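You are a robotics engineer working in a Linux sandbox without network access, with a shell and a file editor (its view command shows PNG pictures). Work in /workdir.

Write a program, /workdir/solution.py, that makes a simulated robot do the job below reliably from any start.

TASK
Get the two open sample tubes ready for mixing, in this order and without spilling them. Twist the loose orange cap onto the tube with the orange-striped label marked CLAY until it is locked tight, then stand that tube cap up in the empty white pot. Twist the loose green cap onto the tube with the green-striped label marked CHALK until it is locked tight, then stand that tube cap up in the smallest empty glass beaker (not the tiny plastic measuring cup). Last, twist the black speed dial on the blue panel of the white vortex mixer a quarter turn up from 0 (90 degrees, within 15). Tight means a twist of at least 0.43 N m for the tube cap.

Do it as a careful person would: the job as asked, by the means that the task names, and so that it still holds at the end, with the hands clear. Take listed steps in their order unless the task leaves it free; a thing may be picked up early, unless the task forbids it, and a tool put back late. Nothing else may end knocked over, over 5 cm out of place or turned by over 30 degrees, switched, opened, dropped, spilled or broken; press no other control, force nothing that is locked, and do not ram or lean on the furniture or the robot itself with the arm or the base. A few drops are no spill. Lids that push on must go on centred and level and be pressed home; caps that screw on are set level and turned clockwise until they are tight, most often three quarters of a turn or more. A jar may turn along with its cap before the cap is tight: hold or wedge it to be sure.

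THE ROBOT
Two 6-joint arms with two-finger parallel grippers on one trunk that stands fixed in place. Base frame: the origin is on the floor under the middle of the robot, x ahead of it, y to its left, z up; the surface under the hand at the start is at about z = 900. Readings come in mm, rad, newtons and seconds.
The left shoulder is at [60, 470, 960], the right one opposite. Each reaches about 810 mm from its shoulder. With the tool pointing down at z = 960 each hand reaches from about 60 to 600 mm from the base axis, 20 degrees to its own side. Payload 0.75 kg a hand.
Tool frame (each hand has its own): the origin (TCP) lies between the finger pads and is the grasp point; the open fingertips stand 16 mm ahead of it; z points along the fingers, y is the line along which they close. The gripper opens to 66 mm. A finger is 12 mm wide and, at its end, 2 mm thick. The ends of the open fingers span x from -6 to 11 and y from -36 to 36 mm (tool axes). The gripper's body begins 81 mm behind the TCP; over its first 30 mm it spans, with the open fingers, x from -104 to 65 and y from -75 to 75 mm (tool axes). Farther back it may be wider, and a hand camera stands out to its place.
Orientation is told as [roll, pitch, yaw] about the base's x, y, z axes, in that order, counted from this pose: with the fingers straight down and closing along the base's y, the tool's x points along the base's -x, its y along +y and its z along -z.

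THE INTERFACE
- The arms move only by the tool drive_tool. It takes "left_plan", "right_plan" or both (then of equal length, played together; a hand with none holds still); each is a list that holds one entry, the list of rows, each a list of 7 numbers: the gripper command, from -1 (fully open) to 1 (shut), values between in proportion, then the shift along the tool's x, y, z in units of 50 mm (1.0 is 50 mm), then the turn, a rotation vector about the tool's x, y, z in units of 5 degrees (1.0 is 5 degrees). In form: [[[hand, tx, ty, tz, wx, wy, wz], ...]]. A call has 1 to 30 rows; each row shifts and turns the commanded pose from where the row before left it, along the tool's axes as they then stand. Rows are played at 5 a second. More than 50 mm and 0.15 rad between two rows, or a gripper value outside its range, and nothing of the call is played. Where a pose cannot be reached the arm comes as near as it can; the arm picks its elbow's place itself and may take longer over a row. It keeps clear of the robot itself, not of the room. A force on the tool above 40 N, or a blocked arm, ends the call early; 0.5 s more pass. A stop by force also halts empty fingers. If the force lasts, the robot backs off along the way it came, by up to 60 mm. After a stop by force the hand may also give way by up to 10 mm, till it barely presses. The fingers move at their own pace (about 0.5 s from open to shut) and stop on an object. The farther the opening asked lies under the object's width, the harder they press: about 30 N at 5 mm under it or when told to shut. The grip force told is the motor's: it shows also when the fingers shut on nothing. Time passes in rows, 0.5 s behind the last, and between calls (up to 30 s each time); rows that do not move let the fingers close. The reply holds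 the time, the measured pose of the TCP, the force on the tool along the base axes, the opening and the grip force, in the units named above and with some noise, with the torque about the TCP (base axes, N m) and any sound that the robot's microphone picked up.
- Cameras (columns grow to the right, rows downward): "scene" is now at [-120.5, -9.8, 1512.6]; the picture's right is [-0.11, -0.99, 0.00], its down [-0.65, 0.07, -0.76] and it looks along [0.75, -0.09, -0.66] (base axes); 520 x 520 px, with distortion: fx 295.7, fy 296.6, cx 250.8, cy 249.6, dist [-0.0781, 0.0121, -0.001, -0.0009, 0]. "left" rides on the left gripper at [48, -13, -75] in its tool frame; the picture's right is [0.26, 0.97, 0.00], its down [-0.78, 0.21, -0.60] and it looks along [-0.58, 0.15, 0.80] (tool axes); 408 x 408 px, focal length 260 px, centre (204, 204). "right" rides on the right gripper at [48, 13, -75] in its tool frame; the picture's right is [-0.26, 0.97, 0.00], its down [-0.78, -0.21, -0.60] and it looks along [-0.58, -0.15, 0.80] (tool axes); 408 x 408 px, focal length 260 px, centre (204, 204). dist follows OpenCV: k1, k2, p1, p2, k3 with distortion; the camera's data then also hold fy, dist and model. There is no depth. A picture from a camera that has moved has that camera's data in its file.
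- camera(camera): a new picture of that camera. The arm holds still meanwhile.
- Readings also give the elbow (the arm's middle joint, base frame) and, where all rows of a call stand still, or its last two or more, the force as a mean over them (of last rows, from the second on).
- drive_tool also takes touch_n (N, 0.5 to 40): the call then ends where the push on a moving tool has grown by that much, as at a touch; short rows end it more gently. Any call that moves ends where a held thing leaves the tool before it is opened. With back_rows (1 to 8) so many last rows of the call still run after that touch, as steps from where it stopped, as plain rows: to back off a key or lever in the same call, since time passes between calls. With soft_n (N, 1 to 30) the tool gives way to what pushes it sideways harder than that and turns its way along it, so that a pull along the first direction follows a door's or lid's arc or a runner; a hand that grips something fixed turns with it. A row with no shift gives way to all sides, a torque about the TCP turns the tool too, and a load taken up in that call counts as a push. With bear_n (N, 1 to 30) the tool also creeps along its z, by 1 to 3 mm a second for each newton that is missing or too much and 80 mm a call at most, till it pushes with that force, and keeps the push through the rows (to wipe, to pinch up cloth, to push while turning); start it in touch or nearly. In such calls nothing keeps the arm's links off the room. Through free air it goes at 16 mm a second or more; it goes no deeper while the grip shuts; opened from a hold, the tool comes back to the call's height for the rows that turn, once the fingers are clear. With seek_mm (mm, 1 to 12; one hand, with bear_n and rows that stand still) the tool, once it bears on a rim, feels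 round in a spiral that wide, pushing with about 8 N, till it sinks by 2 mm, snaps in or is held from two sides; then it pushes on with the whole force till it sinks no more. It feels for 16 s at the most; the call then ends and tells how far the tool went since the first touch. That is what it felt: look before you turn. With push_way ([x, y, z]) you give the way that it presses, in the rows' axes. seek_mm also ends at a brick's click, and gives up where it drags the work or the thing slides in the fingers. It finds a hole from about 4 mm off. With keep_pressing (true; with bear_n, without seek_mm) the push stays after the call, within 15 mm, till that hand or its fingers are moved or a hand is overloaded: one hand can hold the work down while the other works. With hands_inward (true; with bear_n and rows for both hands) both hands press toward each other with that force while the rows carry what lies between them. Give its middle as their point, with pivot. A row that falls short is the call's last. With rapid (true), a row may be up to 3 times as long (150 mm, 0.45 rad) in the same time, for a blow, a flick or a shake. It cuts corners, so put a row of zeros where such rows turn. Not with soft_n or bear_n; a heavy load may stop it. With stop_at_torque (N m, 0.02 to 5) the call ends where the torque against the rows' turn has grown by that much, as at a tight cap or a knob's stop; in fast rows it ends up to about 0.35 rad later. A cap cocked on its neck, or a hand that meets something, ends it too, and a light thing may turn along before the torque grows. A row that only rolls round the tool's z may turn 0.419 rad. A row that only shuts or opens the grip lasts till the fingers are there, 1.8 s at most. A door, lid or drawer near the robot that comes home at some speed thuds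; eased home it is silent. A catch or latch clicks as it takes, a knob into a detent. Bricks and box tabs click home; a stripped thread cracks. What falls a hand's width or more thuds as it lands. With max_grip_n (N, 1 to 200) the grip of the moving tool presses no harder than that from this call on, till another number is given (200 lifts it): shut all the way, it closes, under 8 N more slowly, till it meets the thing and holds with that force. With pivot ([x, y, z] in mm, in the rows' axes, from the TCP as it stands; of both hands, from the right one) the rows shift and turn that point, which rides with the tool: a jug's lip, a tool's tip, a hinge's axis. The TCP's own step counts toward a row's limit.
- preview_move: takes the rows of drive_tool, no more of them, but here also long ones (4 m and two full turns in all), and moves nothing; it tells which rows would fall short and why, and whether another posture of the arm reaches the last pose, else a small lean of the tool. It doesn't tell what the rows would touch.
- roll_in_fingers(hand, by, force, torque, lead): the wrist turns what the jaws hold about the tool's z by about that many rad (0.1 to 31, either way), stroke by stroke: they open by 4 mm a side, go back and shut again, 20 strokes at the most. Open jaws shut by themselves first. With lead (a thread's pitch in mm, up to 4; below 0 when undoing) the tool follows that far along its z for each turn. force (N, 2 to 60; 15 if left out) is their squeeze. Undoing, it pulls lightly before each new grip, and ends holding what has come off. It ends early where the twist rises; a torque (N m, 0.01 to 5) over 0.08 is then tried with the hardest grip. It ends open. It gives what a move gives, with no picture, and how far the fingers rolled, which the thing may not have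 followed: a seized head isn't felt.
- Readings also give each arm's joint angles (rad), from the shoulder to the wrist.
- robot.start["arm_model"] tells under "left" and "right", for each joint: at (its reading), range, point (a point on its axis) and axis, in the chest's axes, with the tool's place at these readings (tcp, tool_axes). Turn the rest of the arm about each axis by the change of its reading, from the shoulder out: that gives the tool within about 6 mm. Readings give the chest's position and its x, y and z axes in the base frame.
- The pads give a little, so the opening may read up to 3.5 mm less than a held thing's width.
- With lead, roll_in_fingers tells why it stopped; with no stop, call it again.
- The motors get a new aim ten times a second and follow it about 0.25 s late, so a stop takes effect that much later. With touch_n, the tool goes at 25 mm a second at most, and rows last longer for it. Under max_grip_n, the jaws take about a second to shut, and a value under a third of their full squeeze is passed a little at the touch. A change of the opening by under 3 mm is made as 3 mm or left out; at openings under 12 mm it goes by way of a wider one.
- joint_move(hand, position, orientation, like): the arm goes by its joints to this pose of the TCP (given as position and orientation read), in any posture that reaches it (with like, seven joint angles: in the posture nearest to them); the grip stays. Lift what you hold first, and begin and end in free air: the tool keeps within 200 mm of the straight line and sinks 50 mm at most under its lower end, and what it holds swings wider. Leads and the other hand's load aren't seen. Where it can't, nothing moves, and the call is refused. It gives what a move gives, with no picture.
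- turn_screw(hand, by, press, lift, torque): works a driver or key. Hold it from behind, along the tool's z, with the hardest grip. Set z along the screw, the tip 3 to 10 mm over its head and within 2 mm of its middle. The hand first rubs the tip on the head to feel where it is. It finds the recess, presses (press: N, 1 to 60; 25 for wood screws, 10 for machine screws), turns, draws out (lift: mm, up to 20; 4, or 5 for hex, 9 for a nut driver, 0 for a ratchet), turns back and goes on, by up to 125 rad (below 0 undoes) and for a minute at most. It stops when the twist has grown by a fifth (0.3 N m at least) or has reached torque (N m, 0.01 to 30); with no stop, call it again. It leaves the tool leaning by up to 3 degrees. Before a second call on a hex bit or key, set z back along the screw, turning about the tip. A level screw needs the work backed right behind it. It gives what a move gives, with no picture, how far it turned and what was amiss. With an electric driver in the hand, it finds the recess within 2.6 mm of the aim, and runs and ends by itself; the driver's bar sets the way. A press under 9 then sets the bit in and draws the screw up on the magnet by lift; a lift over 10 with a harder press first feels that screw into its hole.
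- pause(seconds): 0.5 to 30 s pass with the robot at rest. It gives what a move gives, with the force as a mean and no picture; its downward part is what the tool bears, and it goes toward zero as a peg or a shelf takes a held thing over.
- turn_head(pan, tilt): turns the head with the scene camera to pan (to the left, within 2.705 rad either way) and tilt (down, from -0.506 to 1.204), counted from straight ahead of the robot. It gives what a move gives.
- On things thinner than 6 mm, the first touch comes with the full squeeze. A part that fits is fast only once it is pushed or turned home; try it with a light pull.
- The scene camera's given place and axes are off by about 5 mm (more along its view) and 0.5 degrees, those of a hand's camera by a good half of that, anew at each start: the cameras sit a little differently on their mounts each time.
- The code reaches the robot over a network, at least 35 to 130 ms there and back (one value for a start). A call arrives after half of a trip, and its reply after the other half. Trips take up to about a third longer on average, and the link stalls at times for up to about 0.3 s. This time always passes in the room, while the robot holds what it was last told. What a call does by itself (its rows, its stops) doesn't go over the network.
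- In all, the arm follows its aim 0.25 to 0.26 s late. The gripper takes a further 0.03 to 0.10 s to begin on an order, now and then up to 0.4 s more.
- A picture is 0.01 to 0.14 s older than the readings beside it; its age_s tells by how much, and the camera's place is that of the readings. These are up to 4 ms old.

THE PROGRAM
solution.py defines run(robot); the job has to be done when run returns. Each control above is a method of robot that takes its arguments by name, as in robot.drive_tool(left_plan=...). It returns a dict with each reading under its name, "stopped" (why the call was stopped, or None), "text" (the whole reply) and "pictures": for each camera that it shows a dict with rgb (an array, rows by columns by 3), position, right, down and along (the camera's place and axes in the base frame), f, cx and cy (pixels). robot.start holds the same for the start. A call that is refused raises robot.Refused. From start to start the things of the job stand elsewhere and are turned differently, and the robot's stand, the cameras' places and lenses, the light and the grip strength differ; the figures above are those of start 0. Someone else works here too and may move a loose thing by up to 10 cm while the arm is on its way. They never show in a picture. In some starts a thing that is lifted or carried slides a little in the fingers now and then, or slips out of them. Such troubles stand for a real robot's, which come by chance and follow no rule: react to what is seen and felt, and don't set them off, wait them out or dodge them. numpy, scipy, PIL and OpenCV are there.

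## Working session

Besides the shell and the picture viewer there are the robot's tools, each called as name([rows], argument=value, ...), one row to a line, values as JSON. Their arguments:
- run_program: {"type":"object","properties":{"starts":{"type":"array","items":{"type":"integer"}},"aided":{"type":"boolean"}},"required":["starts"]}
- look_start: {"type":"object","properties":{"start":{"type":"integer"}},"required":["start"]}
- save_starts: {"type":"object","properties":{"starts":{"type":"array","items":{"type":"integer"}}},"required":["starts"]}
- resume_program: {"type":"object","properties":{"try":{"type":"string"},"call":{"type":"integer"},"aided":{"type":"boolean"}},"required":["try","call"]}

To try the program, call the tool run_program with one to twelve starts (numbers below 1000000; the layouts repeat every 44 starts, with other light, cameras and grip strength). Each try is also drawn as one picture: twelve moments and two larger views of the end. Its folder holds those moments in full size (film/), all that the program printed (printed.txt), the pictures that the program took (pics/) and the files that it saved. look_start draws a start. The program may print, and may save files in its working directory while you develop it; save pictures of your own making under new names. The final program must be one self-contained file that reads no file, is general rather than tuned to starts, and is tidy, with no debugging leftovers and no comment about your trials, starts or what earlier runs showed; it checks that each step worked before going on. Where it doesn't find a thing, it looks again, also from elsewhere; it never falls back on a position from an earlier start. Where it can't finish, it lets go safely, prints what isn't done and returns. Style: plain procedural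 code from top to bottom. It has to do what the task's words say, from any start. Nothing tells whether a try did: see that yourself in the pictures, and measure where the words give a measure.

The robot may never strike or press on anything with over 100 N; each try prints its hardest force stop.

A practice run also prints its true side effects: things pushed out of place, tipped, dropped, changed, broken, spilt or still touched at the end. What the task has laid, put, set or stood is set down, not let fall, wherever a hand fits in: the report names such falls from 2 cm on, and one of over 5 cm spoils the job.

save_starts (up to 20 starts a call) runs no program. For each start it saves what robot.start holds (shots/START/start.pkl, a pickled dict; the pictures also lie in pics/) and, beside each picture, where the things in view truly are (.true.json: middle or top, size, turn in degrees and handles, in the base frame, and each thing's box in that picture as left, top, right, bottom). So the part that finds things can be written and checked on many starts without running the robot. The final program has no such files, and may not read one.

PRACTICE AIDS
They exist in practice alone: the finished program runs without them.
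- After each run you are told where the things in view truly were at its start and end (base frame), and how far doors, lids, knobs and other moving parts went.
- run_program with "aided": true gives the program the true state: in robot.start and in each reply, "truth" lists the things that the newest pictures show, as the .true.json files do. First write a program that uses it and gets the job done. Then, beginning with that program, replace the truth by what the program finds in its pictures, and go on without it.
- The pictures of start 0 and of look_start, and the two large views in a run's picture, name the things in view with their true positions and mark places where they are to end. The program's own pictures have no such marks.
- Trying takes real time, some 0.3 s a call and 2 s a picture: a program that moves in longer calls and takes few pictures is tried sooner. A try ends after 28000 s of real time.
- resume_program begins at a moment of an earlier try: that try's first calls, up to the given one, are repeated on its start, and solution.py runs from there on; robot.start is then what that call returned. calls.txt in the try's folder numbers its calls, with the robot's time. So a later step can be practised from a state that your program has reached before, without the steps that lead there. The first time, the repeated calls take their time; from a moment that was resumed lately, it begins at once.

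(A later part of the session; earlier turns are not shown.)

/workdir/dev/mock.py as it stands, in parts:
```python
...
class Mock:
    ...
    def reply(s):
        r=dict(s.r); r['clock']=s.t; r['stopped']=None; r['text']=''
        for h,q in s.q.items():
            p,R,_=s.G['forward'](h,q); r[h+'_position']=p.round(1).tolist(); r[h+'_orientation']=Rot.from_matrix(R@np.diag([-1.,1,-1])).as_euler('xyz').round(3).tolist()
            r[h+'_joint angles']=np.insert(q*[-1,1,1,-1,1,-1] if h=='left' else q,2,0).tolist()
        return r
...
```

run_program(starts=[15,2,22,23,30,35,13,39,6,43,10,29], aided=true)

```text
start 15: the program ran to its end; ended at 68 s after 63 calls; force stops 0; side effects: none; picture: runs/024_start15/film.png
truly, at the start (base frame, mm): sample tube middle [473.0, -113.0, 955.0], turned 79.0 degrees; rod pot middle [571.0, -28.0, 945.0], turned 128.0 degrees; sample tube middle [502.0, 57.0, 955.0], turned -84.0 degrees; small beaker middle [660.0, -52.0, 936.0], turned 106.0 degrees; vortex speed dial middle [593.0, 158.0, 953.0], turned to 0.0 degrees (shut 0.0, open 180.0); tube cap middle [350.0, -90.0, 906.0], turned -90.0 degrees; tube cap middle [350.0, 70.0, 906.0], turned -90.0 degrees; measuring cup middle [542.0, -295.0, 919.0], turned -90.0 degrees; tube cap middle [341.0, -490.0, 993.0], turned -110.0 degrees; glass beaker middle [408.0, -437.0, 945.0], turned -115.0 degrees
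truly, at the end (base frame, mm): sample tube middle [473.0, -113.0, 955.0], turned 79.0 degrees; rod pot middle [571.0, -28.0, 945.0], turned 128.0 degrees; sample tube middle [502.0, 57.0, 955.0], turned -84.0 degrees; small beaker middle [660.0, -52.0, 936.0], turned 106.0 degrees; vortex speed dial middle [593.0, 158.0, 953.0], turned to 0.0 degrees (shut 0.0, open 180.0); tube cap middle [341.0, -490.0, 993.0], turned -110.0 degrees; sample tube middle [341.0, -490.0, 948.0], turned -110.0 degrees; glass beaker middle [408.0, -437.0, 945.0], turned -115.0 degrees; rubber stopper middle [403.0, -454.0, 922.0], turned -90.0 degrees; rate key middle [514.0, -507.0, 945.0], slid to -0.0 (shut 0.0, open 2.0); steel nut middle [369.0, -590.0, 902.0], turned -75.0 degrees; stir dial middle [559.0, 370.0, 951.0], turned to 0.0 degrees (shut 0.0, open 180.0); heat dial middle [559.0, 470.0, 951.0], turned to 0.0 degrees (shut 0.0, open 180.0); run key middle [514.0, -579.0, 945.0], slid to -0.0 (shut 0.0, open 2.0); measuring cup middle [542.0, -295.0, 919.0], turned -90.0 degrees; syringe tip cap middle [390.0, -672.0, 908.0], turned -90.0 degrees
truly, parts that move: vortex speed dial turns from 0 (shut) to 180 (open) degrees: 0 at the start, 0 to 0 on the way, 0 at the end; stir dial turns from 0 (shut) to 180 (open) degrees: 0 at the start, 0 to 0 on the way, 0 at the end; heat dial turns from 0 (shut) to 180 (open) degrees: 0 at the start, 0 to 0 on the way, 0 at the end; rate key slides from 0 (shut) to 2 (open) mm: -0 at the start, -0 to -0 on the way, -0 at the end; run key slides from 0 (shut) to 2 (open) mm: -0 at the start, -0 to -0 on the way, -0 at the end; vortex cup slides from 0 (shut) to 4 (open) mm: -0 at the start, -0 to -0 on the way, -0 at the end;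 dial turns from 0 (shut) to 355 (open) degrees: 0 at the start, 0 to 0 on the way, 0 at the end; volume key slides from 0 (shut) to 2 (open) mm: -0 at the start, -0 to -0 on the way, -0 at the end
left 23.5
beaker right the right arm can't reach [ 660.  -52. 1125.]
right 23.4

start 2: the program ran to its end; ended at 70 s after 63 calls; force stops 0; side effects: none; picture: runs/024_start2/film.png
truly, at the start (base frame, mm): sample tube middle [454.0, -370.0, 955.0], turned 76.0 degrees; rod pot middle [676.0, -140.0, 945.0], turned -173.0 degrees; sample tube middle [413.0, 16.0, 955.0], turned 56.0 degrees; small beaker middle [518.0, -136.0, 936.0], turned -108.0 degrees; vortex speed dial middle [593.0, 58.0, 953.0], turned to 0.0 degrees (shut 0.0, open 180.0); tube cap middle [350.0, -190.0, 906.0], turned -90.0 degrees; tube cap middle [350.0, -30.0, 906.0], turned -90.0 degrees; heat dial middle [559.0, 370.0, 951.0], turned to 0.0 degrees (shut 0.0, open 180.0); beaker with blue crystals middle [580.0, 485.0, 947.0], turned -90.0 degrees; large beaker middle [595.0, 590.0, 956.0], turned -90.0 degrees; stir dial middle [559.0, 270.0, 951.0], turned to 0.0 degrees (shut 0.0, open 180.0); measuring cup middle [542.0, -395.0, 919.0], turned -90.0 degrees; glass beaker middle [408.0, -537.0, 945.0], turned -115.0 degrees; tube cap middle [341.0, -590.0, 993.0], turned -110.0 degrees
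truly, at the end (base frame, mm): sample tube middle [454.0, -370.0, 955.0], turned 76.0 degrees; rod pot middle [676.0, -140.0, 945.0], turned -173.0 degrees; sample tube middle [413.0, 16.0, 955.0], turned 56.0 degrees; small beaker middle [518.0, -136.0, 936.0], turned -108.0 degrees; vortex speed dial middle [593.0, 58.0, 953.0], turned to 0.0 degrees (shut 0.0, open 180.0); tube cap middle [341.0, -590.0, 993.0], turned -110.0 degrees; sample tube middle [341.0, -590.0, 948.0], turned -110.0 degrees; glass beaker middle [408.0, -537.0, 945.0], turned -115.0 degrees; rubber stopper middle [403.0, -554.0, 922.0], turned -90.0 degrees; tube cap middle [350.0, -190.0, 906.0], turned -90.0 degrees; heat dial middle [559.0, 370.0, 951.0], turned to 0.0 degrees (shut 0.0, open 180.0); measuring cup middle [542.0, -395.0, 919.0], turned -90.0 degrees; stir dial middle [559.0, 270.0, 951.0], turned to 0.0 degrees (shut 0.0, open 180.0); rate key middle [514.0, -607.0, 945.0], slid to -0.0 (shut 0.0, open 2.0); beaker with blue crystals middle [580.0, 485.0, 947.0], turned -90.0 degrees; volume key middle [514.0, -631.0, 945.0], slid to -0.0 (shut 0.0, open 2.0)
truly, parts that move: vortex speed dial turns from 0 (shut) to 180 (open) degrees: 0 at the start, 0 to 0 on the way, 0 at the end; heat dial turns from 0 (shut) to 180 (open) degrees: 0 at the start, 0 to 0 on the way, 0 at the end; stir dial turns from 0 (shut) to 180 (open) degrees: 0 at the start, 0 to 0 on the way, 0 at the end; rate key slides from 0 (shut) to 2 (open) mm: -0 at the start, -0 to -0 on the way, -0 at the end; volume key slides from 0 (shut) to 2 (open) mm: -0 at the start, -0 to -0 on the way, -0 at the end; vortex cup slides from 0 (shut) to 4 (open) mm: -0 at the start, -0 to -0 on the way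, -0 at the end; stop key slides from 0 (shut) to 2 (open) mm: -0 at the start, -0 to -0 on the way, -0 at the end; run key slides from 0 (shut) to 2 (open) mm: -0 at the start, -0 to -0 on the way, -0 at the end
left 23.8
right 23.6

start 22: the program ran to its end; ended at 73 s after 67 calls; force stops 0; side effects: none; picture: runs/024_start22/film.png
truly, at the start (base frame, mm): sample tube middle [469.0, 92.0, 955.0], turned 151.0 degrees; rod pot middle [524.0, -9.0, 945.0], turned 64.0 degrees; sample tube middle [481.0, 256.0, 955.0], turned -65.0 degrees; small beaker middle [670.0, 101.0, 936.0], turned 109.0 degrees; vortex speed dial middle [593.0, 358.0, 953.0], turned to 0.0 degrees (shut 0.0, open 180.0); tube cap middle [341.0, -290.0, 993.0], turned -110.0 degrees; syringe tip cap middle [390.0, -472.0, 908.0], turned -90.0 degrees; tube cap middle [350.0, 270.0, 906.0], turned -90.0 degrees; steel nut middle [369.0, -390.0, 902.0], turned -75.0 degrees; sample tube middle [341.0, -290.0, 948.0], turned -110.0 degrees; run key middle [514.0, -379.0, 945.0], slid to -0.0 (shut 0.0, open 2.0); stop key middle [514.0, -355.0, 945.0], slid to -0.0 (shut 0.0, open 2.0); tube cap middle [350.0, 110.0, 906.0], turned -90.0 degrees; volume key middle [514.0, -331.0, 945.0], slid to -0.0 (shut 0.0, open 2.0); glass beaker middle [408.0, -237.0, 945.0], turned -115.0 degrees; rate key middle [514.0, -307.0, 945.0], slid to -0.0 (shut 0.0, open 2.0)
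truly, at the end (base frame, mm): sample tube middle [469.0, 92.0, 955.0], turned 151.0 degrees; rod pot middle [524.0, -9.0, 945.0], turned 64.0 degrees; sample tube middle [481.0, 256.0, 955.0], turned -65.0 degrees; small beaker middle [670.0, 101.0, 936.0], turned 109.0 degrees; vortex speed dial middle [593.0, 358.0, 953.0], turned to 0.0 degrees (shut 0.0, open 180.0); tube cap middle [341.0, -290.0, 993.0], turned -110.0 degrees; sample tube middle [341.0, -290.0, 948.0], turned -110.0 degrees; steel nut middle [369.0, -390.0, 902.0], turned -75.0 degrees; syringe tip cap middle [390.0, -472.0, 908.0], turned -90.0 degrees; tube cap middle [350.0, 270.0, 906.0], turned -90.0 degrees; glass beaker middle [408.0, -237.0, 945.0], turned -115.0 degrees; run key middle [514.0, -379.0, 945.0], slid to -0.0 (shut 0.0, open 2.0); stop key middle [514.0, -355.0, 945.0], slid to -0.0 (shut 0.0, open 2.0); volume key middle [514.0, -331.0, 945.0], slid to -0.0 (shut 0.0, open 2.0); rate key middle [514.0, -307.0, 945.0], slid to -0.0 (shut 0.0, open 2.0); stir dial middle [559.0, 570.0, 951.0], turned to 0.0 degrees (shut 0.0, open 180.0)
truly, parts that move: vortex speed dial turns from 0 (shut) to 180 (open) degrees: 0 at the start, 0 to 0 on the way, 0 at the end; run key slides from 0 (shut) to 2 (open) mm: -0 at the start, -0 to -0 on the way, -0 at the end; stop key slides from 0 (shut) to 2 (open) mm: -0 at the start, -0 to -0 on the way, -0 at the end; volume key slides from 0 (shut) to 2 (open) mm: -0 at the start, -0 to -0 on the way, -0 at the end; rate key slides from 0 (shut) to 2 (open) mm: -0 at the start, -0 to -0 on the way, -0 at the end; stir dial turns from 0 (shut) to 180 (open) degrees: 0 at the start, 0 to 0 on the way, 0 at the end; dial turns from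 0 (shut) to 355 (open) degrees: 0 at the start, 0 to 0 on the way, 0 at the end; vortex cup slides from 0 (shut) to 4 (open) mm: -0 at the start, -0 to -0 on the way, -0 at the end
left 24.3
right 23.9

start 23: the program ran to its end; ended at 61 s after 60 calls; force stops 0; side effects: none; picture: runs/024_start23/film.png
truly, at the start (base frame, mm): sample tube middle [509.0, 85.0, 955.0], turned 16.0 degrees; rod pot middle [592.0, -13.0, 945.0], turned -174.0 degrees; sample tube middle [556.0, 277.0, 955.0], turned -94.0 degrees; small beaker middle [712.0, 125.0, 936.0], turned -83.0 degrees; vortex speed dial middle [643.0, 308.0, 953.0], turned to 0.0 degrees (shut 0.0, open 180.0); tube cap middle [391.0, -340.0, 993.0], turned -110.0 degrees; sample tube middle [391.0, -340.0, 948.0], turned -110.0 degrees; steel nut middle [419.0, -440.0, 902.0], turned -75.0 degrees; syringe tip cap middle [440.0, -522.0, 908.0], turned -90.0 degrees; tube cap middle [400.0, 220.0, 906.0], turned -90.0 degrees; glass beaker middle [458.0, -287.0, 945.0], turned -115.0 degrees; tube cap middle [400.0, 60.0, 906.0], turned -90.0 degrees; run key middle [564.0, -429.0, 945.0], slid to -0.0 (shut 0.0, open 2.0); stop key middle [564.0, -405.0, 945.0], slid to -0.0 (shut 0.0, open 2.0); volume key middle [564.0, -381.0, 945.0], slid to -0.0 (shut 0.0, open 2.0); rate key middle [564.0, -357.0, 945.0], slid to -0.0 (shut 0.0, open 2.0)
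truly, at the end (base frame, mm): sample tube middle [509.0, 85.0, 955.0], turned 16.0 degrees; rod pot middle [592.0, -13.0, 945.0], turned -174.0 degrees; sample tube middle [556.0, 277.0, 955.0], turned -94.0 degrees; small beaker middle [712.0, 125.0, 936.0], turned -83.0 degrees; vortex speed dial middle [643.0, 308.0, 953.0], turned to 0.0 degrees (shut 0.0, open 180.0); tube cap middle [391.0, -340.0, 993.0], turned -110.0 degrees; sample tube middle [391.0, -340.0, 948.0], turned -110.0 degrees; steel nut middle [419.0, -440.0, 902.0], turned -75.0 degrees; glass beaker middle [458.0, -287.0, 945.0], turned -115.0 degrees; syringe tip cap middle [440.0, -522.0, 908.0], turned -90.0 degrees; tube cap middle [400.0, 220.0, 906.0], turned -90.0 degrees; stop key middle [564.0, -405.0, 945.0], slid to -0.0 (shut 0.0, open 2.0); volume key middle [564.0, -381.0, 945.0], slid to -0.0 (shut 0.0, open 2.0); run key middle [564.0, -429.0, 945.0], slid to -0.0 (shut 0.0, open 2.0); rate key middle [564.0, -357.0, 945.0], slid to -0.0 (shut 0.0, open 2.0); stir dial middle [609.0, 520.0, 951.0], turned to 0.0 degrees (shut 0.0, open 180.0)
truly, parts that move: vortex speed dial turns from 0 (shut) to 180 (open) degrees: 0 at the start, 0 to 0 on the way, 0 at the end; run key slides from 0 (shut) to 2 (open) mm: -0 at the start, -0 to -0 on the way, -0 at the end; stop key slides from 0 (shut) to 2 (open) mm: -0 at the start, -0 to -0 on the way, -0 at the end; volume key slides from 0 (shut) to 2 (open) mm: -0 at the start, -0 to -0 on the way, -0 at the end; rate key slides from 0 (shut) to 2 (open) mm: -0 at the start, -0 to -0 on the way, -0 at the end; stir dial turns from 0 (shut) to 180 (open) degrees: 0 at the start, 0 to 0 on the way, 0 at the end; vortex cup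 slides from 0 (shut) to 4 (open) mm: -0 at the start, -0 to -0 on the way, -0 at the end; dial turns from 0 (shut) to 355 (open) degrees: 0 at the start, 0 to 0 on the way, 0 at the end
beaker left the left arm can't reach [ 703.  127. 1125.]
left 24.9
right 24.6

start 30: the program ran to its end; ended at 59 s after 60 calls; force stops 0; side effects: none; picture: runs/024_start30/film.png
truly, at the start (base frame, mm): sample tube middle [304.0, -185.0, 955.0], turned 1.0 degrees; rod pot middle [539.0, -261.0, 945.0], turned -103.0 degrees; sample tube middle [360.0, -40.0, 955.0], turned 93.0 degrees; small beaker middle [671.0, -154.0, 936.0], turned -135.0 degrees; vortex speed dial middle [593.0, 108.0, 953.0], turned to 0.0 degrees (shut 0.0, open 180.0); tube cap middle [350.0, -140.0, 906.0], turned -90.0 degrees; tube cap middle [350.0, 20.0, 906.0], turned -90.0 degrees; heat dial middle [559.0, 420.0, 951.0], turned to 0.0 degrees (shut 0.0, open 180.0); beaker with blue crystals middle [580.0, 535.0, 947.0], turned -90.0 degrees; stir dial middle [559.0, 320.0, 951.0], turned to 0.0 degrees (shut 0.0, open 180.0); measuring cup middle [542.0, -345.0, 919.0], turned -90.0 degrees; glass beaker middle [408.0, -487.0, 945.0], turned -115.0 degrees; tube cap middle [341.0, -540.0, 993.0], turned -110.0 degrees; large beaker middle [595.0, 640.0, 956.0], turned -90.0 degrees; sample tube middle [341.0, -540.0, 948.0], turned -110.0 degrees; hotplate stirrer middle [653.0, 370.0, 945.0], turned -90.0 degrees
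truly, at the end (base frame, mm): sample tube middle [304.0, -185.0, 955.0], turned 1.0 degrees; rod pot middle [539.0, -261.0, 945.0], turned -103.0 degrees; sample tube middle [360.0, -40.0, 955.0], turned 93.0 degrees; small beaker middle [671.0, -154.0, 936.0], turned -135.0 degrees; vortex speed dial middle [593.0, 108.0, 953.0], turned to 0.0 degrees (shut 0.0, open 180.0); tube cap middle [341.0, -540.0, 993.0], turned -110.0 degrees; sample tube middle [341.0, -540.0, 948.0], turned -110.0 degrees; glass beaker middle [408.0, -487.0, 945.0], turned -115.0 degrees; rubber stopper middle [403.0, -503.0, 922.0], turned -90.0 degrees; heat dial middle [559.0, 420.0, 951.0], turned to 0.0 degrees (shut 0.0, open 180.0); rate key middle [514.0, -557.0, 945.0], slid to -0.0 (shut 0.0, open 2.0); stir dial middle [559.0, 320.0, 951.0], turned to 0.0 degrees (shut 0.0, open 180.0); measuring cup middle [542.0, -345.0, 919.0], turned -90.0 degrees; volume key middle [514.0, -581.0, 945.0], slid to -0.0 (shut 0.0, open 2.0); steel nut middle [369.0, -640.0, 902.0], turned -75.0 degrees; tube cap middle [350.0, -140.0, 906.0], turned -90.0 degrees
truly, parts that move: vortex speed dial turns from 0 (shut) to 180 (open) degrees: 0 at the start, 0 to 0 on the way, 0 at the end; heat dial turns from 0 (shut) to 180 (open) degrees: 0 at the start, 0 to 0 on the way, 0 at the end; stir dial turns from 0 (shut) to 180 (open) degrees: 0 at the start, 0 to 0 on the way, 0 at the end; rate key slides from 0 (shut) to 2 (open) mm: -0 at the start, -0 to -0 on the way, -0 at the end; volume key slides from 0 (shut) to 2 (open) mm: -0 at the start, -0 to -0 on the way, -0 at the end; stop key slides from 0 (shut) to 2 (open) mm: -0 at the start, -0 to -0 on the way, -0 at the end;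 vortex cup slides from 0 (shut) to 4 (open) mm: -0 at the start, -0 to -0 on the way, -0 at the end; dial turns from 0 (shut) to 355 (open) degrees: 0 at the start, 0 to 0 on the way, 0 at the end
left 25.1
right 25.6

start 35: the program ran to its end; ended at 73 s after 66 calls; force stops 0; side effects: none; picture: runs/024_start35/film.png
truly, at the start (base frame, mm): sample tube middle [503.0, -167.0, 955.0], turned -167.0 degrees; rod pot middle [631.0, -251.0, 945.0], turned 159.0 degrees; sample tube middle [452.0, -104.0, 955.0], turned -106.0 degrees; small beaker middle [657.0, -160.0, 936.0], turned -100.0 degrees; vortex speed dial middle [593.0, 58.0, 953.0], turned to 0.0 degrees (shut 0.0, open 180.0); tube cap middle [350.0, -190.0, 906.0], turned -90.0 degrees; tube cap middle [350.0, -30.0, 906.0], turned -90.0 degrees; heat dial middle [559.0, 370.0, 951.0], turned to 0.0 degrees (shut 0.0, open 180.0); beaker with blue crystals middle [580.0, 485.0, 947.0], turned -90.0 degrees; large beaker middle [595.0, 590.0, 956.0], turned -90.0 degrees; stir dial middle [559.0, 270.0, 951.0], turned to 0.0 degrees (shut 0.0, open 180.0); measuring cup middle [542.0, -395.0, 919.0], turned -90.0 degrees; glass beaker middle [408.0, -537.0, 945.0], turned -115.0 degrees; tube cap middle [341.0, -590.0, 993.0], turned -110.0 degrees
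truly, at the end (base frame, mm): sample tube middle [503.0, -167.0, 955.0], turned -167.0 degrees; rod pot middle [631.0, -251.0, 945.0], turned 159.0 degrees; sample tube middle [452.0, -104.0, 955.0], turned -106.0 degrees; small beaker middle [657.0, -160.0, 936.0], turned -100.0 degrees; vortex speed dial middle [593.0, 58.0, 953.0], turned to 0.0 degrees (shut 0.0, open 180.0); tube cap middle [341.0, -590.0, 993.0], turned -110.0 degrees; glass beaker middle [408.0, -537.0, 945.0], turned -115.0 degrees; sample tube middle [341.0, -590.0, 948.0], turned -110.0 degrees; rubber stopper middle [403.0, -553.0, 922.0], turned -90.0 degrees; tube cap middle [350.0, -190.0, 906.0], turned -90.0 degrees; heat dial middle [559.0, 370.0, 951.0], turned to 0.0 degrees (shut 0.0, open 180.0); measuring cup middle [542.0, -395.0, 919.0], turned -90.0 degrees; stir dial middle [559.0, 270.0, 951.0], turned to 0.0 degrees (shut 0.0, open 180.0); rate key middle [514.0, -607.0, 945.0], slid to -0.0 (shut 0.0, open 2.0); beaker with blue crystals middle [580.0, 485.0, 947.0], turned -90.0 degrees; volume key middle [514.0, -631.0, 945.0], slid to -0.0 (shut 0.0, open 2.0)
truly, parts that move: vortex speed dial turns from 0 (shut) to 180 (open) degrees: 0 at the start, 0 to 0 on the way, 0 at the end; heat dial turns from 0 (shut) to 180 (open) degrees: 0 at the start, 0 to 0 on the way, 0 at the end; stir dial turns from 0 (shut) to 180 (open) degrees: 0 at the start, 0 to 0 on the way, 0 at the end; rate key slides from 0 (shut) to 2 (open) mm: -0 at the start, -0 to -0 on the way, -0 at the end; volume key slides from 0 (shut) to 2 (open) mm: -0 at the start, -0 to -0 on the way, -0 at the end; vortex cup slides from 0 (shut) to 4 (open) mm: -0 at the start, -0 to -0 on the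 way, -0 at the end; dial turns from 0 (shut) to 355 (open) degrees: 0 at the start, 0 to 0 on the way, 0 at the end; syringe drawer slides from 0 (shut) to 340 (open) mm: 0 at the start, 0 to 0 on the way, 0 at the end
left 25.9
right 25.9

start 13: the program ran to its end; ended at 67 s after 66 calls; force stops 0; side effects: none; picture: runs/024_start13/film.png
truly, at the start (base frame, mm): sample tube middle [430.0, -158.0, 955.0], turned 168.0 degrees; rod pot middle [654.0, -76.0, 945.0], turned -165.0 degrees; sample tube middle [420.0, 232.0, 955.0], turned -149.0 degrees; small beaker middle [533.0, 130.0, 936.0], turned 162.0 degrees; vortex speed dial middle [593.0, 208.0, 953.0], turned to 0.0 degrees (shut 0.0, open 180.0); tube cap middle [341.0, -440.0, 993.0], turned -110.0 degrees; sample tube middle [341.0, -440.0, 948.0], turned -110.0 degrees; glass beaker middle [408.0, -387.0, 945.0], turned -115.0 degrees; rubber stopper middle [403.0, -403.0, 922.0], turned -90.0 degrees; steel nut middle [369.0, -540.0, 902.0], turned -75.0 degrees; tube cap middle [350.0, 120.0, 906.0], turned -90.0 degrees; volume key middle [514.0, -481.0, 945.0], slid to -0.0 (shut 0.0, open 2.0); rate key middle [514.0, -457.0, 945.0], slid to -0.0 (shut 0.0, open 2.0); stop key middle [514.0, -505.0, 945.0], slid to -0.0 (shut 0.0, open 2.0); run key middle [514.0, -529.0, 945.0], slid to -0.0 (shut 0.0, open 2.0); syringe tip cap middle [390.0, -622.0, 908.0], turned -90.0 degrees
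truly, at the end (base frame, mm): sample tube middle [430.0, -158.0, 955.0], turned 168.0 degrees; rod pot middle [654.0, -76.0, 945.0], turned -165.0 degrees; sample tube middle [420.0, 232.0, 955.0], turned -149.0 degrees; small beaker middle [533.0, 130.0, 936.0], turned 162.0 degrees; vortex speed dial middle [593.0, 208.0, 953.0], turned to 0.0 degrees (shut 0.0, open 180.0); tube cap middle [341.0, -440.0, 993.0], turned -110.0 degrees; sample tube middle [341.0, -440.0, 948.0], turned -110.0 degrees; glass beaker middle [408.0, -387.0, 945.0], turned -115.0 degrees; rubber stopper middle [403.0, -403.0, 922.0], turned -90.0 degrees; steel nut middle [369.0, -540.0, 902.0], turned -75.0 degrees; rate key middle [514.0, -457.0, 945.0], slid to -0.0 (shut 0.0, open 2.0); volume key middle [514.0, -481.0, 945.0], slid to -0.0 (shut 0.0, open 2.0); stop key middle [514.0, -505.0, 945.0], slid to -0.0 (shut 0.0, open 2.0); run key middle [514.0, -529.0, 945.0], slid to -0.0 (shut 0.0, open 2.0); stir dial middle [559.0, 420.0, 951.0], turned to 0.0 degrees (shut 0.0, open 180.0); syringe tip cap middle [390.0, -622.0, 908.0], turned -90.0 degrees
truly, parts that move: vortex speed dial turns from 0 (shut) to 180 (open) degrees: 0 at the start, 0 to 0 on the way, 0 at the end; volume key slides from 0 (shut) to 2 (open) mm: -0 at the start, -0 to -0 on the way, -0 at the end; rate key slides from 0 (shut) to 2 (open) mm: -0 at the start, -0 to -0 on the way, -0 at the end; stop key slides from 0 (shut) to 2 (open) mm: -0 at the start, -0 to -0 on the way, -0 at the end; run key slides from 0 (shut) to 2 (open) mm: -0 at the start, -0 to -0 on the way, -0 at the end; stir dial turns from 0 (shut) to 180 (open) degrees: 0 at the start, 0 to 0 on the way, 0 at the end;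 vortex cup slides from 0 (shut) to 4 (open) mm: -0 at the start, -0 to -0 on the way, -0 at the end; heat dial turns from 0 (shut) to 180 (open) degrees: 0 at the start, 0 to 0 on the way, 0 at the end
left 25.6
right 25.9

start 39: the program ran to its end; ended at 53 s after 53 calls; force stops 0; side effects: none; picture: runs/024_start39/film.png
truly, at the start (base frame, mm): sample tube middle [511.0, -253.0, 955.0], turned -59.0 degrees; rod pot middle [623.0, -297.0, 945.0], turned -149.0 degrees; sample tube middle [486.0, -74.0, 955.0], turned -75.0 degrees; small beaker middle [713.0, -156.0, 936.0], turned 99.0 degrees; vortex speed dial middle [643.0, 8.0, 953.0], turned to 0.0 degrees (shut 0.0, open 180.0); tube cap middle [400.0, -240.0, 906.0], turned -90.0 degrees; tube cap middle [400.0, -80.0, 906.0], turned -90.0 degrees; beaker with blue crystals middle [630.0, 435.0, 947.0], turned -90.0 degrees; heat dial middle [609.0, 320.0, 951.0], turned to 0.0 degrees (shut 0.0, open 180.0); tube cap middle [391.0, -640.0, 993.0], turned -110.0 degrees; glass beaker middle [458.0, -587.0, 945.0], turned -115.0 degrees; large beaker middle [645.0, 540.0, 956.0], turned -90.0 degrees; measuring cup middle [592.0, -445.0, 919.0], turned -90.0 degrees; sample tube middle [391.0, -640.0, 948.0], turned -110.0 degrees
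truly, at the end (base frame, mm): sample tube middle [511.0, -253.0, 955.0], turned -59.0 degrees; rod pot middle [623.0, -297.0, 945.0], turned -149.0 degrees; sample tube middle [486.0, -74.0, 955.0], turned -75.0 degrees; small beaker middle [713.0, -156.0, 936.0], turned 99.0 degrees; vortex speed dial middle [643.0, 8.0, 953.0], turned to 0.0 degrees (shut 0.0, open 180.0); tube cap middle [391.0, -640.0, 993.0], turned -110.0 degrees; tube cap middle [400.0, -240.0, 906.0], turned -90.0 degrees; sample tube middle [391.0, -640.0, 948.0], turned -110.0 degrees; glass beaker middle [458.0, -587.0, 945.0], turned -115.0 degrees; heat dial middle [609.0, 320.0, 951.0], turned to 0.0 degrees (shut 0.0, open 180.0); measuring cup middle [592.0, -445.0, 919.0], turned -90.0 degrees; beaker with blue crystals middle [630.0, 435.0, 947.0], turned -90.0 degrees
truly, parts that move: vortex speed dial turns from 0 (shut) to 180 (open) degrees: 0 at the start, 0 to 0 on the way, 0 at the end; heat dial turns from 0 (shut) to 180 (open) degrees: 0 at the start, 0 to 0 on the way, 0 at the end; stir dial turns from 0 (shut) to 180 (open) degrees: 0 at the start, 0 to 0 on the way, 0 at the end; dial turns from 0 (shut) to 355 (open) degrees: 0 at the start, 0 to 0 on the way, 0 at the end; vortex cup slides from 0 (shut) to 4 (open) mm: -0 at the start, -0 to -0 on the way, -0 at the end; syringe drawer slides from 0 (shut) to 340 (open) mm: 0 at the start, 0 to 0 on the way, 0 at the end
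dial left the left arm can't reach [ 522.    8. 1171.]
left 25.7
beaker right the right arm can't reach [ 713. -156. 1125.]
right 25.5

start 6: the program ran to its end; ended at 72 s after 66 calls; force stops 0; side effects: none; picture: runs/024_start6/film.png
truly, at the start (base frame, mm): sample tube middle [379.0, -247.0, 955.0], turned 92.0 degrees; rod pot middle [525.0, -118.0, 945.0], turned -127.0 degrees; sample tube middle [458.0, 222.0, 955.0], turned -10.0 degrees; small beaker middle [587.0, 33.0, 936.0], turned 169.0 degrees; vortex speed dial middle [593.0, 158.0, 953.0], turned to 0.0 degrees (shut 0.0, open 180.0); tube cap middle [341.0, -490.0, 993.0], turned -110.0 degrees; sample tube middle [341.0, -490.0, 948.0], turned -110.0 degrees; glass beaker middle [408.0, -437.0, 945.0], turned -115.0 degrees; rubber stopper middle [403.0, -453.0, 922.0], turned -90.0 degrees; steel nut middle [369.0, -590.0, 902.0], turned -75.0 degrees; rate key middle [514.0, -507.0, 945.0], slid to -0.0 (shut 0.0, open 2.0); volume key middle [514.0, -531.0, 945.0], slid to -0.0 (shut 0.0, open 2.0); stop key middle [514.0, -555.0, 945.0], slid to -0.0 (shut 0.0, open 2.0); run key middle [514.0, -579.0, 945.0], slid to -0.0 (shut 0.0, open 2.0); heat dial middle [559.0, 470.0, 951.0], turned to 0.0 degrees (shut 0.0, open 180.0); syringe tip cap middle [390.0, -672.0, 908.0], turned -90.0 degrees
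truly, at the end (base frame, mm): sample tube middle [379.0, -247.0, 955.0], turned 92.0 degrees; rod pot middle [525.0, -118.0, 945.0], turned -127.0 degrees; sample tube middle [458.0, 222.0, 955.0], turned -10.0 degrees; small beaker middle [587.0, 33.0, 936.0], turned 169.0 degrees; vortex speed dial middle [593.0, 158.0, 953.0], turned to 0.0 degrees (shut 0.0, open 180.0); tube cap middle [341.0, -490.0, 993.0], turned -110.0 degrees; sample tube middle [341.0, -490.0, 948.0], turned -110.0 degrees; glass beaker middle [408.0, -437.0, 945.0], turned -115.0 degrees; rubber stopper middle [403.0, -453.0, 922.0], turned -90.0 degrees; rate key middle [514.0, -507.0, 945.0], slid to -0.0 (shut 0.0, open 2.0); steel nut middle [369.0, -590.0, 902.0], turned -75.0 degrees; volume key middle [514.0, -531.0, 945.0], slid to -0.0 (shut 0.0, open 2.0); stop key middle [514.0, -555.0, 945.0], slid to -0.0 (shut 0.0, open 2.0); stir dial middle [559.0, 370.0, 951.0], turned to 0.0 degrees (shut 0.0, open 180.0); heat dial middle [559.0, 470.0, 951.0], turned to 0.0 degrees (shut 0.0, open 180.0); run key middle [514.0, -579.0, 945.0], slid to -0.0 (shut 0.0, open 2.0)
truly, parts that move: vortex speed dial turns from 0 (shut) to 180 (open) degrees: 0 at the start, 0 to 0 on the way, 0 at the end; rate key slides from 0 (shut) to 2 (open) mm: -0 at the start, -0 to -0 on the way, -0 at the end; volume key slides from 0 (shut) to 2 (open) mm: -0 at the start, -0 to -0 on the way, -0 at the end; stop key slides from 0 (shut) to 2 (open) mm: -0 at the start, -0 to -0 on the way, -0 at the end; run key slides from 0 (shut) to 2 (open) mm: -0 at the start, -0 to -0 on the way, -0 at the end; heat dial turns from 0 (shut) to 180 (open) degrees: 0 at the start, 0 to 0 on the way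, 0 at the end; stir dial turns from 0 (shut) to 180 (open) degrees: 0 at the start, 0 to 0 on the way, 0 at the end; vortex cup slides from 0 (shut) to 4 (open) mm: -0 at the start, -0 to -0 on the way, -0 at the end
left 21.3
right 21.4

start 43: the program ran to its end; ended at 61 s after 60 calls; force stops 0; side effects: none; picture: runs/024_start43/film.png
truly, at the start (base frame, mm): sample tube middle [456.0, -26.0, 955.0], turned -89.0 degrees; rod pot middle [668.0, 149.0, 945.0], turned 168.0 degrees; sample tube middle [420.0, 176.0, 955.0], turned 150.0 degrees; small beaker middle [536.0, 150.0, 936.0], turned 166.0 degrees; vortex speed dial middle [593.0, 358.0, 953.0], turned to 0.0 degrees (shut 0.0, open 180.0); tube cap middle [341.0, -290.0, 993.0], turned -110.0 degrees; syringe tip cap middle [390.0, -472.0, 908.0], turned -90.0 degrees; tube cap middle [350.0, 270.0, 906.0], turned -90.0 degrees; steel nut middle [369.0, -390.0, 902.0], turned -75.0 degrees; sample tube middle [341.0, -290.0, 948.0], turned -110.0 degrees; run key middle [514.0, -379.0, 945.0], slid to -0.0 (shut 0.0, open 2.0); tube cap middle [350.0, 110.0, 906.0], turned -90.0 degrees; stop key middle [514.0, -355.0, 945.0], slid to -0.0 (shut 0.0, open 2.0); volume key middle [514.0, -331.0, 945.0], slid to -0.0 (shut 0.0, open 2.0); glass beaker middle [408.0, -237.0, 945.0], turned -115.0 degrees; rate key middle [514.0, -307.0, 945.0], slid to -0.0 (shut 0.0, open 2.0)
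truly, at the end (base frame, mm): sample tube middle [456.0, -26.0, 955.0], turned -89.0 degrees; rod pot middle [668.0, 149.0, 945.0], turned 168.0 degrees; sample tube middle [420.0, 176.0, 955.0], turned 150.0 degrees; small beaker middle [536.0, 150.0, 936.0], turned 166.0 degrees; vortex speed dial middle [593.0, 358.0, 953.0], turned to 0.0 degrees (shut 0.0, open 180.0); tube cap middle [341.0, -290.0, 993.0], turned -110.0 degrees; sample tube middle [341.0, -290.0, 948.0], turned -110.0 degrees; steel nut middle [369.0, -390.0, 902.0], turned -75.0 degrees; syringe tip cap middle [390.0, -472.0, 908.0], turned -90.0 degrees; tube cap middle [350.0, 270.0, 906.0], turned -90.0 degrees; glass beaker middle [408.0, -237.0, 945.0], turned -115.0 degrees; run key middle [514.0, -379.0, 945.0], slid to -0.0 (shut 0.0, open 2.0); stop key middle [514.0, -355.0, 945.0], slid to -0.0 (shut 0.0, open 2.0); volume key middle [514.0, -331.0, 945.0], slid to -0.0 (shut 0.0, open 2.0); rate key middle [514.0, -307.0, 945.0], slid to -0.0 (shut 0.0, open 2.0); stir dial middle [559.0, 570.0, 951.0], turned to 0.0 degrees (shut 0.0, open 180.0)
truly, parts that move: vortex speed dial turns from 0 (shut) to 180 (open) degrees: 0 at the start, 0 to 0 on the way, 0 at the end; run key slides from 0 (shut) to 2 (open) mm: -0 at the start, -0 to -0 on the way, -0 at the end; stop key slides from 0 (shut) to 2 (open) mm: -0 at the start, -0 to -0 on the way, -0 at the end; volume key slides from 0 (shut) to 2 (open) mm: -0 at the start, -0 to -0 on the way, -0 at the end; rate key slides from 0 (shut) to 2 (open) mm: -0 at the start, -0 to -0 on the way, -0 at the end; stir dial turns from 0 (shut) to 180 (open) degrees: 0 at the start, 0 to 0 on the way, 0 at the end; vortex cup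 slides from 0 (shut) to 4 (open) mm: -0 at the start, -0 to -0 on the way, -0 at the end; dial turns from 0 (shut) to 355 (open) degrees: 0 at the start, 0 to 0 on the way, 0 at the end
left 23.6
right 23.5

start 10: the program ran to its end; ended at 60 s after 57 calls; force stops 0; side effects: none; picture: runs/024_start10/film.png
truly, at the start (base frame, mm): sample tube middle [522.0, -289.0, 955.0], turned 66.0 degrees; rod pot middle [706.0, -129.0, 945.0], turned 14.0 degrees; sample tube middle [426.0, 75.0, 955.0], turned 180.0 degrees; small beaker middle [611.0, -28.0, 936.0], turned 18.0 degrees; vortex speed dial middle [643.0, 108.0, 953.0], turned to 0.0 degrees (shut 0.0, open 180.0); tube cap middle [391.0, -540.0, 993.0], turned -110.0 degrees; sample tube middle [391.0, -540.0, 948.0], turned -110.0 degrees; steel nut middle [419.0, -640.0, 902.0], turned -75.0 degrees; syringe tip cap middle [440.0, -722.0, 908.0], turned -90.0 degrees; glass beaker middle [458.0, -487.0, 945.0], turned -115.0 degrees; heat dial middle [609.0, 420.0, 951.0], turned to 0.0 degrees (shut 0.0, open 180.0); run key middle [564.0, -629.0, 945.0], slid to -0.0 (shut 0.0, open 2.0); stop key middle [564.0, -605.0, 945.0], slid to -0.0 (shut 0.0, open 2.0); volume key middle [564.0, -581.0, 945.0], slid to -0.0 (shut 0.0, open 2.0); beaker with blue crystals middle [630.0, 535.0, 947.0], turned -90.0 degrees; stir dial middle [609.0, 320.0, 951.0], turned to 0.0 degrees (shut 0.0, open 180.0)
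truly, at the end (base frame, mm): sample tube middle [522.0, -289.0, 955.0], turned 66.0 degrees; rod pot middle [706.0, -129.0, 945.0], turned 14.0 degrees; sample tube middle [426.0, 75.0, 955.0], turned 180.0 degrees; small beaker middle [611.0, -28.0, 936.0], turned 18.0 degrees; vortex speed dial middle [643.0, 108.0, 953.0], turned to 0.0 degrees (shut 0.0, open 180.0); tube cap middle [391.0, -540.0, 993.0], turned -110.0 degrees; sample tube middle [391.0, -540.0, 948.0], turned -110.0 degrees; glass beaker middle [458.0, -487.0, 945.0], turned -115.0 degrees; rubber stopper middle [453.0, -504.0, 922.0], turned -90.0 degrees; steel nut middle [419.0, -640.0, 902.0], turned -75.0 degrees; tube cap middle [400.0, -140.0, 906.0], turned -90.0 degrees; rate key middle [564.0, -557.0, 945.0], slid to -0.0 (shut 0.0, open 2.0); heat dial middle [609.0, 420.0, 951.0], turned to 0.0 degrees (shut 0.0, open 180.0); stir dial middle [609.0, 320.0, 951.0], turned to 0.0 degrees (shut 0.0, open 180.0); volume key middle [564.0, -581.0, 945.0], slid to -0.0 (shut 0.0, open 2.0); measuring cup middle [592.0, -345.0, 919.0], turned -90.0 degrees
truly, parts that move: vortex speed dial turns from 0 (shut) to 180 (open) degrees: 0 at the start, 0 to 0 on the way, 0 at the end; heat dial turns from 0 (shut) to 180 (open) degrees: 0 at the start, 0 to 0 on the way, 0 at the end; run key slides from 0 (shut) to 2 (open) mm: -0 at the start, -0 to -0 on the way, -0 at the end; stop key slides from 0 (shut) to 2 (open) mm: -0 at the start, -0 to -0 on the way, -0 at the end; volume key slides from 0 (shut) to 2 (open) mm: -0 at the start, -0 to -0 on the way, -0 at the end; stir dial turns from 0 (shut) to 180 (open) degrees: 0 at the start, 0 to 0 on the way, 0 at the end; rate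 key slides from 0 (shut) to 2 (open) mm: -0 at the start, -0 to -0 on the way, -0 at the end; vortex cup slides from 0 (shut) to 4 (open) mm: -0 at the start, -0 to -0 on the way, -0 at the end
green left the left arm can't reach [ 364.   67. 1158.]
left 23.4
pot right the right arm can't reach [ 706. -129. 1125.]
right 23.2

start 29: the program ran to its end; ended at 60 s after 60 calls; force stops 0; side effects: none; picture: runs/024_start29/film.png
truly, at the start (base frame, mm): sample tube middle [379.0, -135.0, 955.0], turned 45.0 degrees; rod pot middle [519.0, -154.0, 945.0], turned -51.0 degrees; sample tube middle [423.0, -42.0, 955.0], turned 100.0 degrees; small beaker middle [670.0, -118.0, 936.0], turned 75.0 degrees; vortex speed dial middle [593.0, 58.0, 953.0], turned to 0.0 degrees (shut 0.0, open 180.0); tube cap middle [350.0, -190.0, 906.0], turned -90.0 degrees; tube cap middle [350.0, -30.0, 906.0], turned -90.0 degrees; heat dial middle [559.0, 370.0, 951.0], turned to 0.0 degrees (shut 0.0, open 180.0); beaker with blue crystals middle [580.0, 485.0, 947.0], turned -90.0 degrees; large beaker middle [595.0, 590.0, 956.0], turned -90.0 degrees; stir dial middle [559.0, 270.0, 951.0], turned to 0.0 degrees (shut 0.0, open 180.0)
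truly, at the end (base frame, mm): sample tube middle [379.0, -135.0, 955.0], turned 45.0 degrees; rod pot middle [519.0, -154.0, 945.0], turned -51.0 degrees; sample tube middle [423.0, -42.0, 955.0], turned 100.0 degrees; small beaker middle [670.0, -118.0, 936.0], turned 75.0 degrees; vortex speed dial middle [593.0, 58.0, 953.0], turned to 0.0 degrees (shut 0.0, open 180.0); tube cap middle [341.0, -590.0, 993.0], turned -110.0 degrees; sample tube middle [341.0, -590.0, 948.0], turned -110.0 degrees; glass beaker middle [408.0, -537.0, 945.0], turned -115.0 degrees; rubber stopper middle [403.0, -554.0, 922.0], turned -90.0 degrees; tube cap middle [350.0, -190.0, 906.0], turned -90.0 degrees; heat dial middle [559.0, 370.0, 951.0], turned to 0.0 degrees (shut 0.0, open 180.0); measuring cup middle [542.0, -395.0, 919.0], turned -90.0 degrees; stir dial middle [559.0, 270.0, 951.0], turned to 0.0 degrees (shut 0.0, open 180.0); rate key middle [514.0, -607.0, 945.0], slid to -0.0 (shut 0.0, open 2.0); beaker with blue crystals middle [580.0, 485.0, 947.0], turned -90.0 degrees; volume key middle [514.0, -631.0, 945.0], slid to -0.0 (shut 0.0, open 2.0)
truly, parts that move: vortex speed dial turns from 0 (shut) to 180 (open) degrees: 0 at the start, 0 to 0 on the way, 0 at the end; heat dial turns from 0 (shut) to 180 (open) degrees: 0 at the start, 0 to 0 on the way, 0 at the end; stir dial turns from 0 (shut) to 180 (open) degrees: 0 at the start, 0 to 0 on the way, 0 at the end; rate key slides from 0 (shut) to 2 (open) mm: -0 at the start, -0 to -0 on the way, -0 at the end; volume key slides from 0 (shut) to 2 (open) mm: -0 at the start, -0 to -0 on the way, -0 at the end; vortex cup slides from 0 (shut) to 4 (open) mm: -0 at the start, -0 to -0 on the way,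 -0 at the end; dial turns from 0 (shut) to 355 (open) degrees: 0 at the start, 0 to 0 on the way, 0 at the end; stop key slides from 0 (shut) to 2 (open) mm: -0 at the start, -0 to -0 on the way, -0 at the end
left 25.5
right 25.5
```

```bash
cd /workdir
cat > tools/tagpics.py <<'E'
import sys,pickle,glob,cv2,numpy as np
def tagged(pattern='/workdir/runs/024_start*'):
    for d in sorted(glob.glob(pattern)):
        s=int(d.split('start')[-1])
        for n,k,r in pickle.load(open(d+'/log.pkl','rb')):
            if 'tag' in r: yield s,r['tag'][0],r['tag'][1].get('far'),k['camera'],r['pictures'][k['camera']],r['tag'][2]
def grid(ims,cols,out='/workdir/tmp/a.png'):
    ims=list(ims)
    while len(ims)%cols: ims.append(ims[0]*0)
    cv2.imwrite(out,np.vstack([np.hstack(ims[i:i+cols]) for i in range(0,len(ims),cols)]))
if __name__=='__main__':
    ims=[]
    for s,name,far,cam,p,rd in tagged():
        if eval(sys.argv[1]):
            im=p['rgb'][...,::-1].copy(); cv2.putText(im,f'{s} {name} {far} {cam}',(3,14),0,.5,(0,0,255),1); ims.append(im)
    grid(ims[:int(sys.argv[3])],int(sys.argv[2]))
E
python3 tools/tagpics.py "s in (15,35) and name in ('clay','chalk','pot','beaker') and (far!=1 or name in('pot','beaker')) and (far!=2 or name in ('clay','chalk'))" 4 16
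```

```text
(no output)
```

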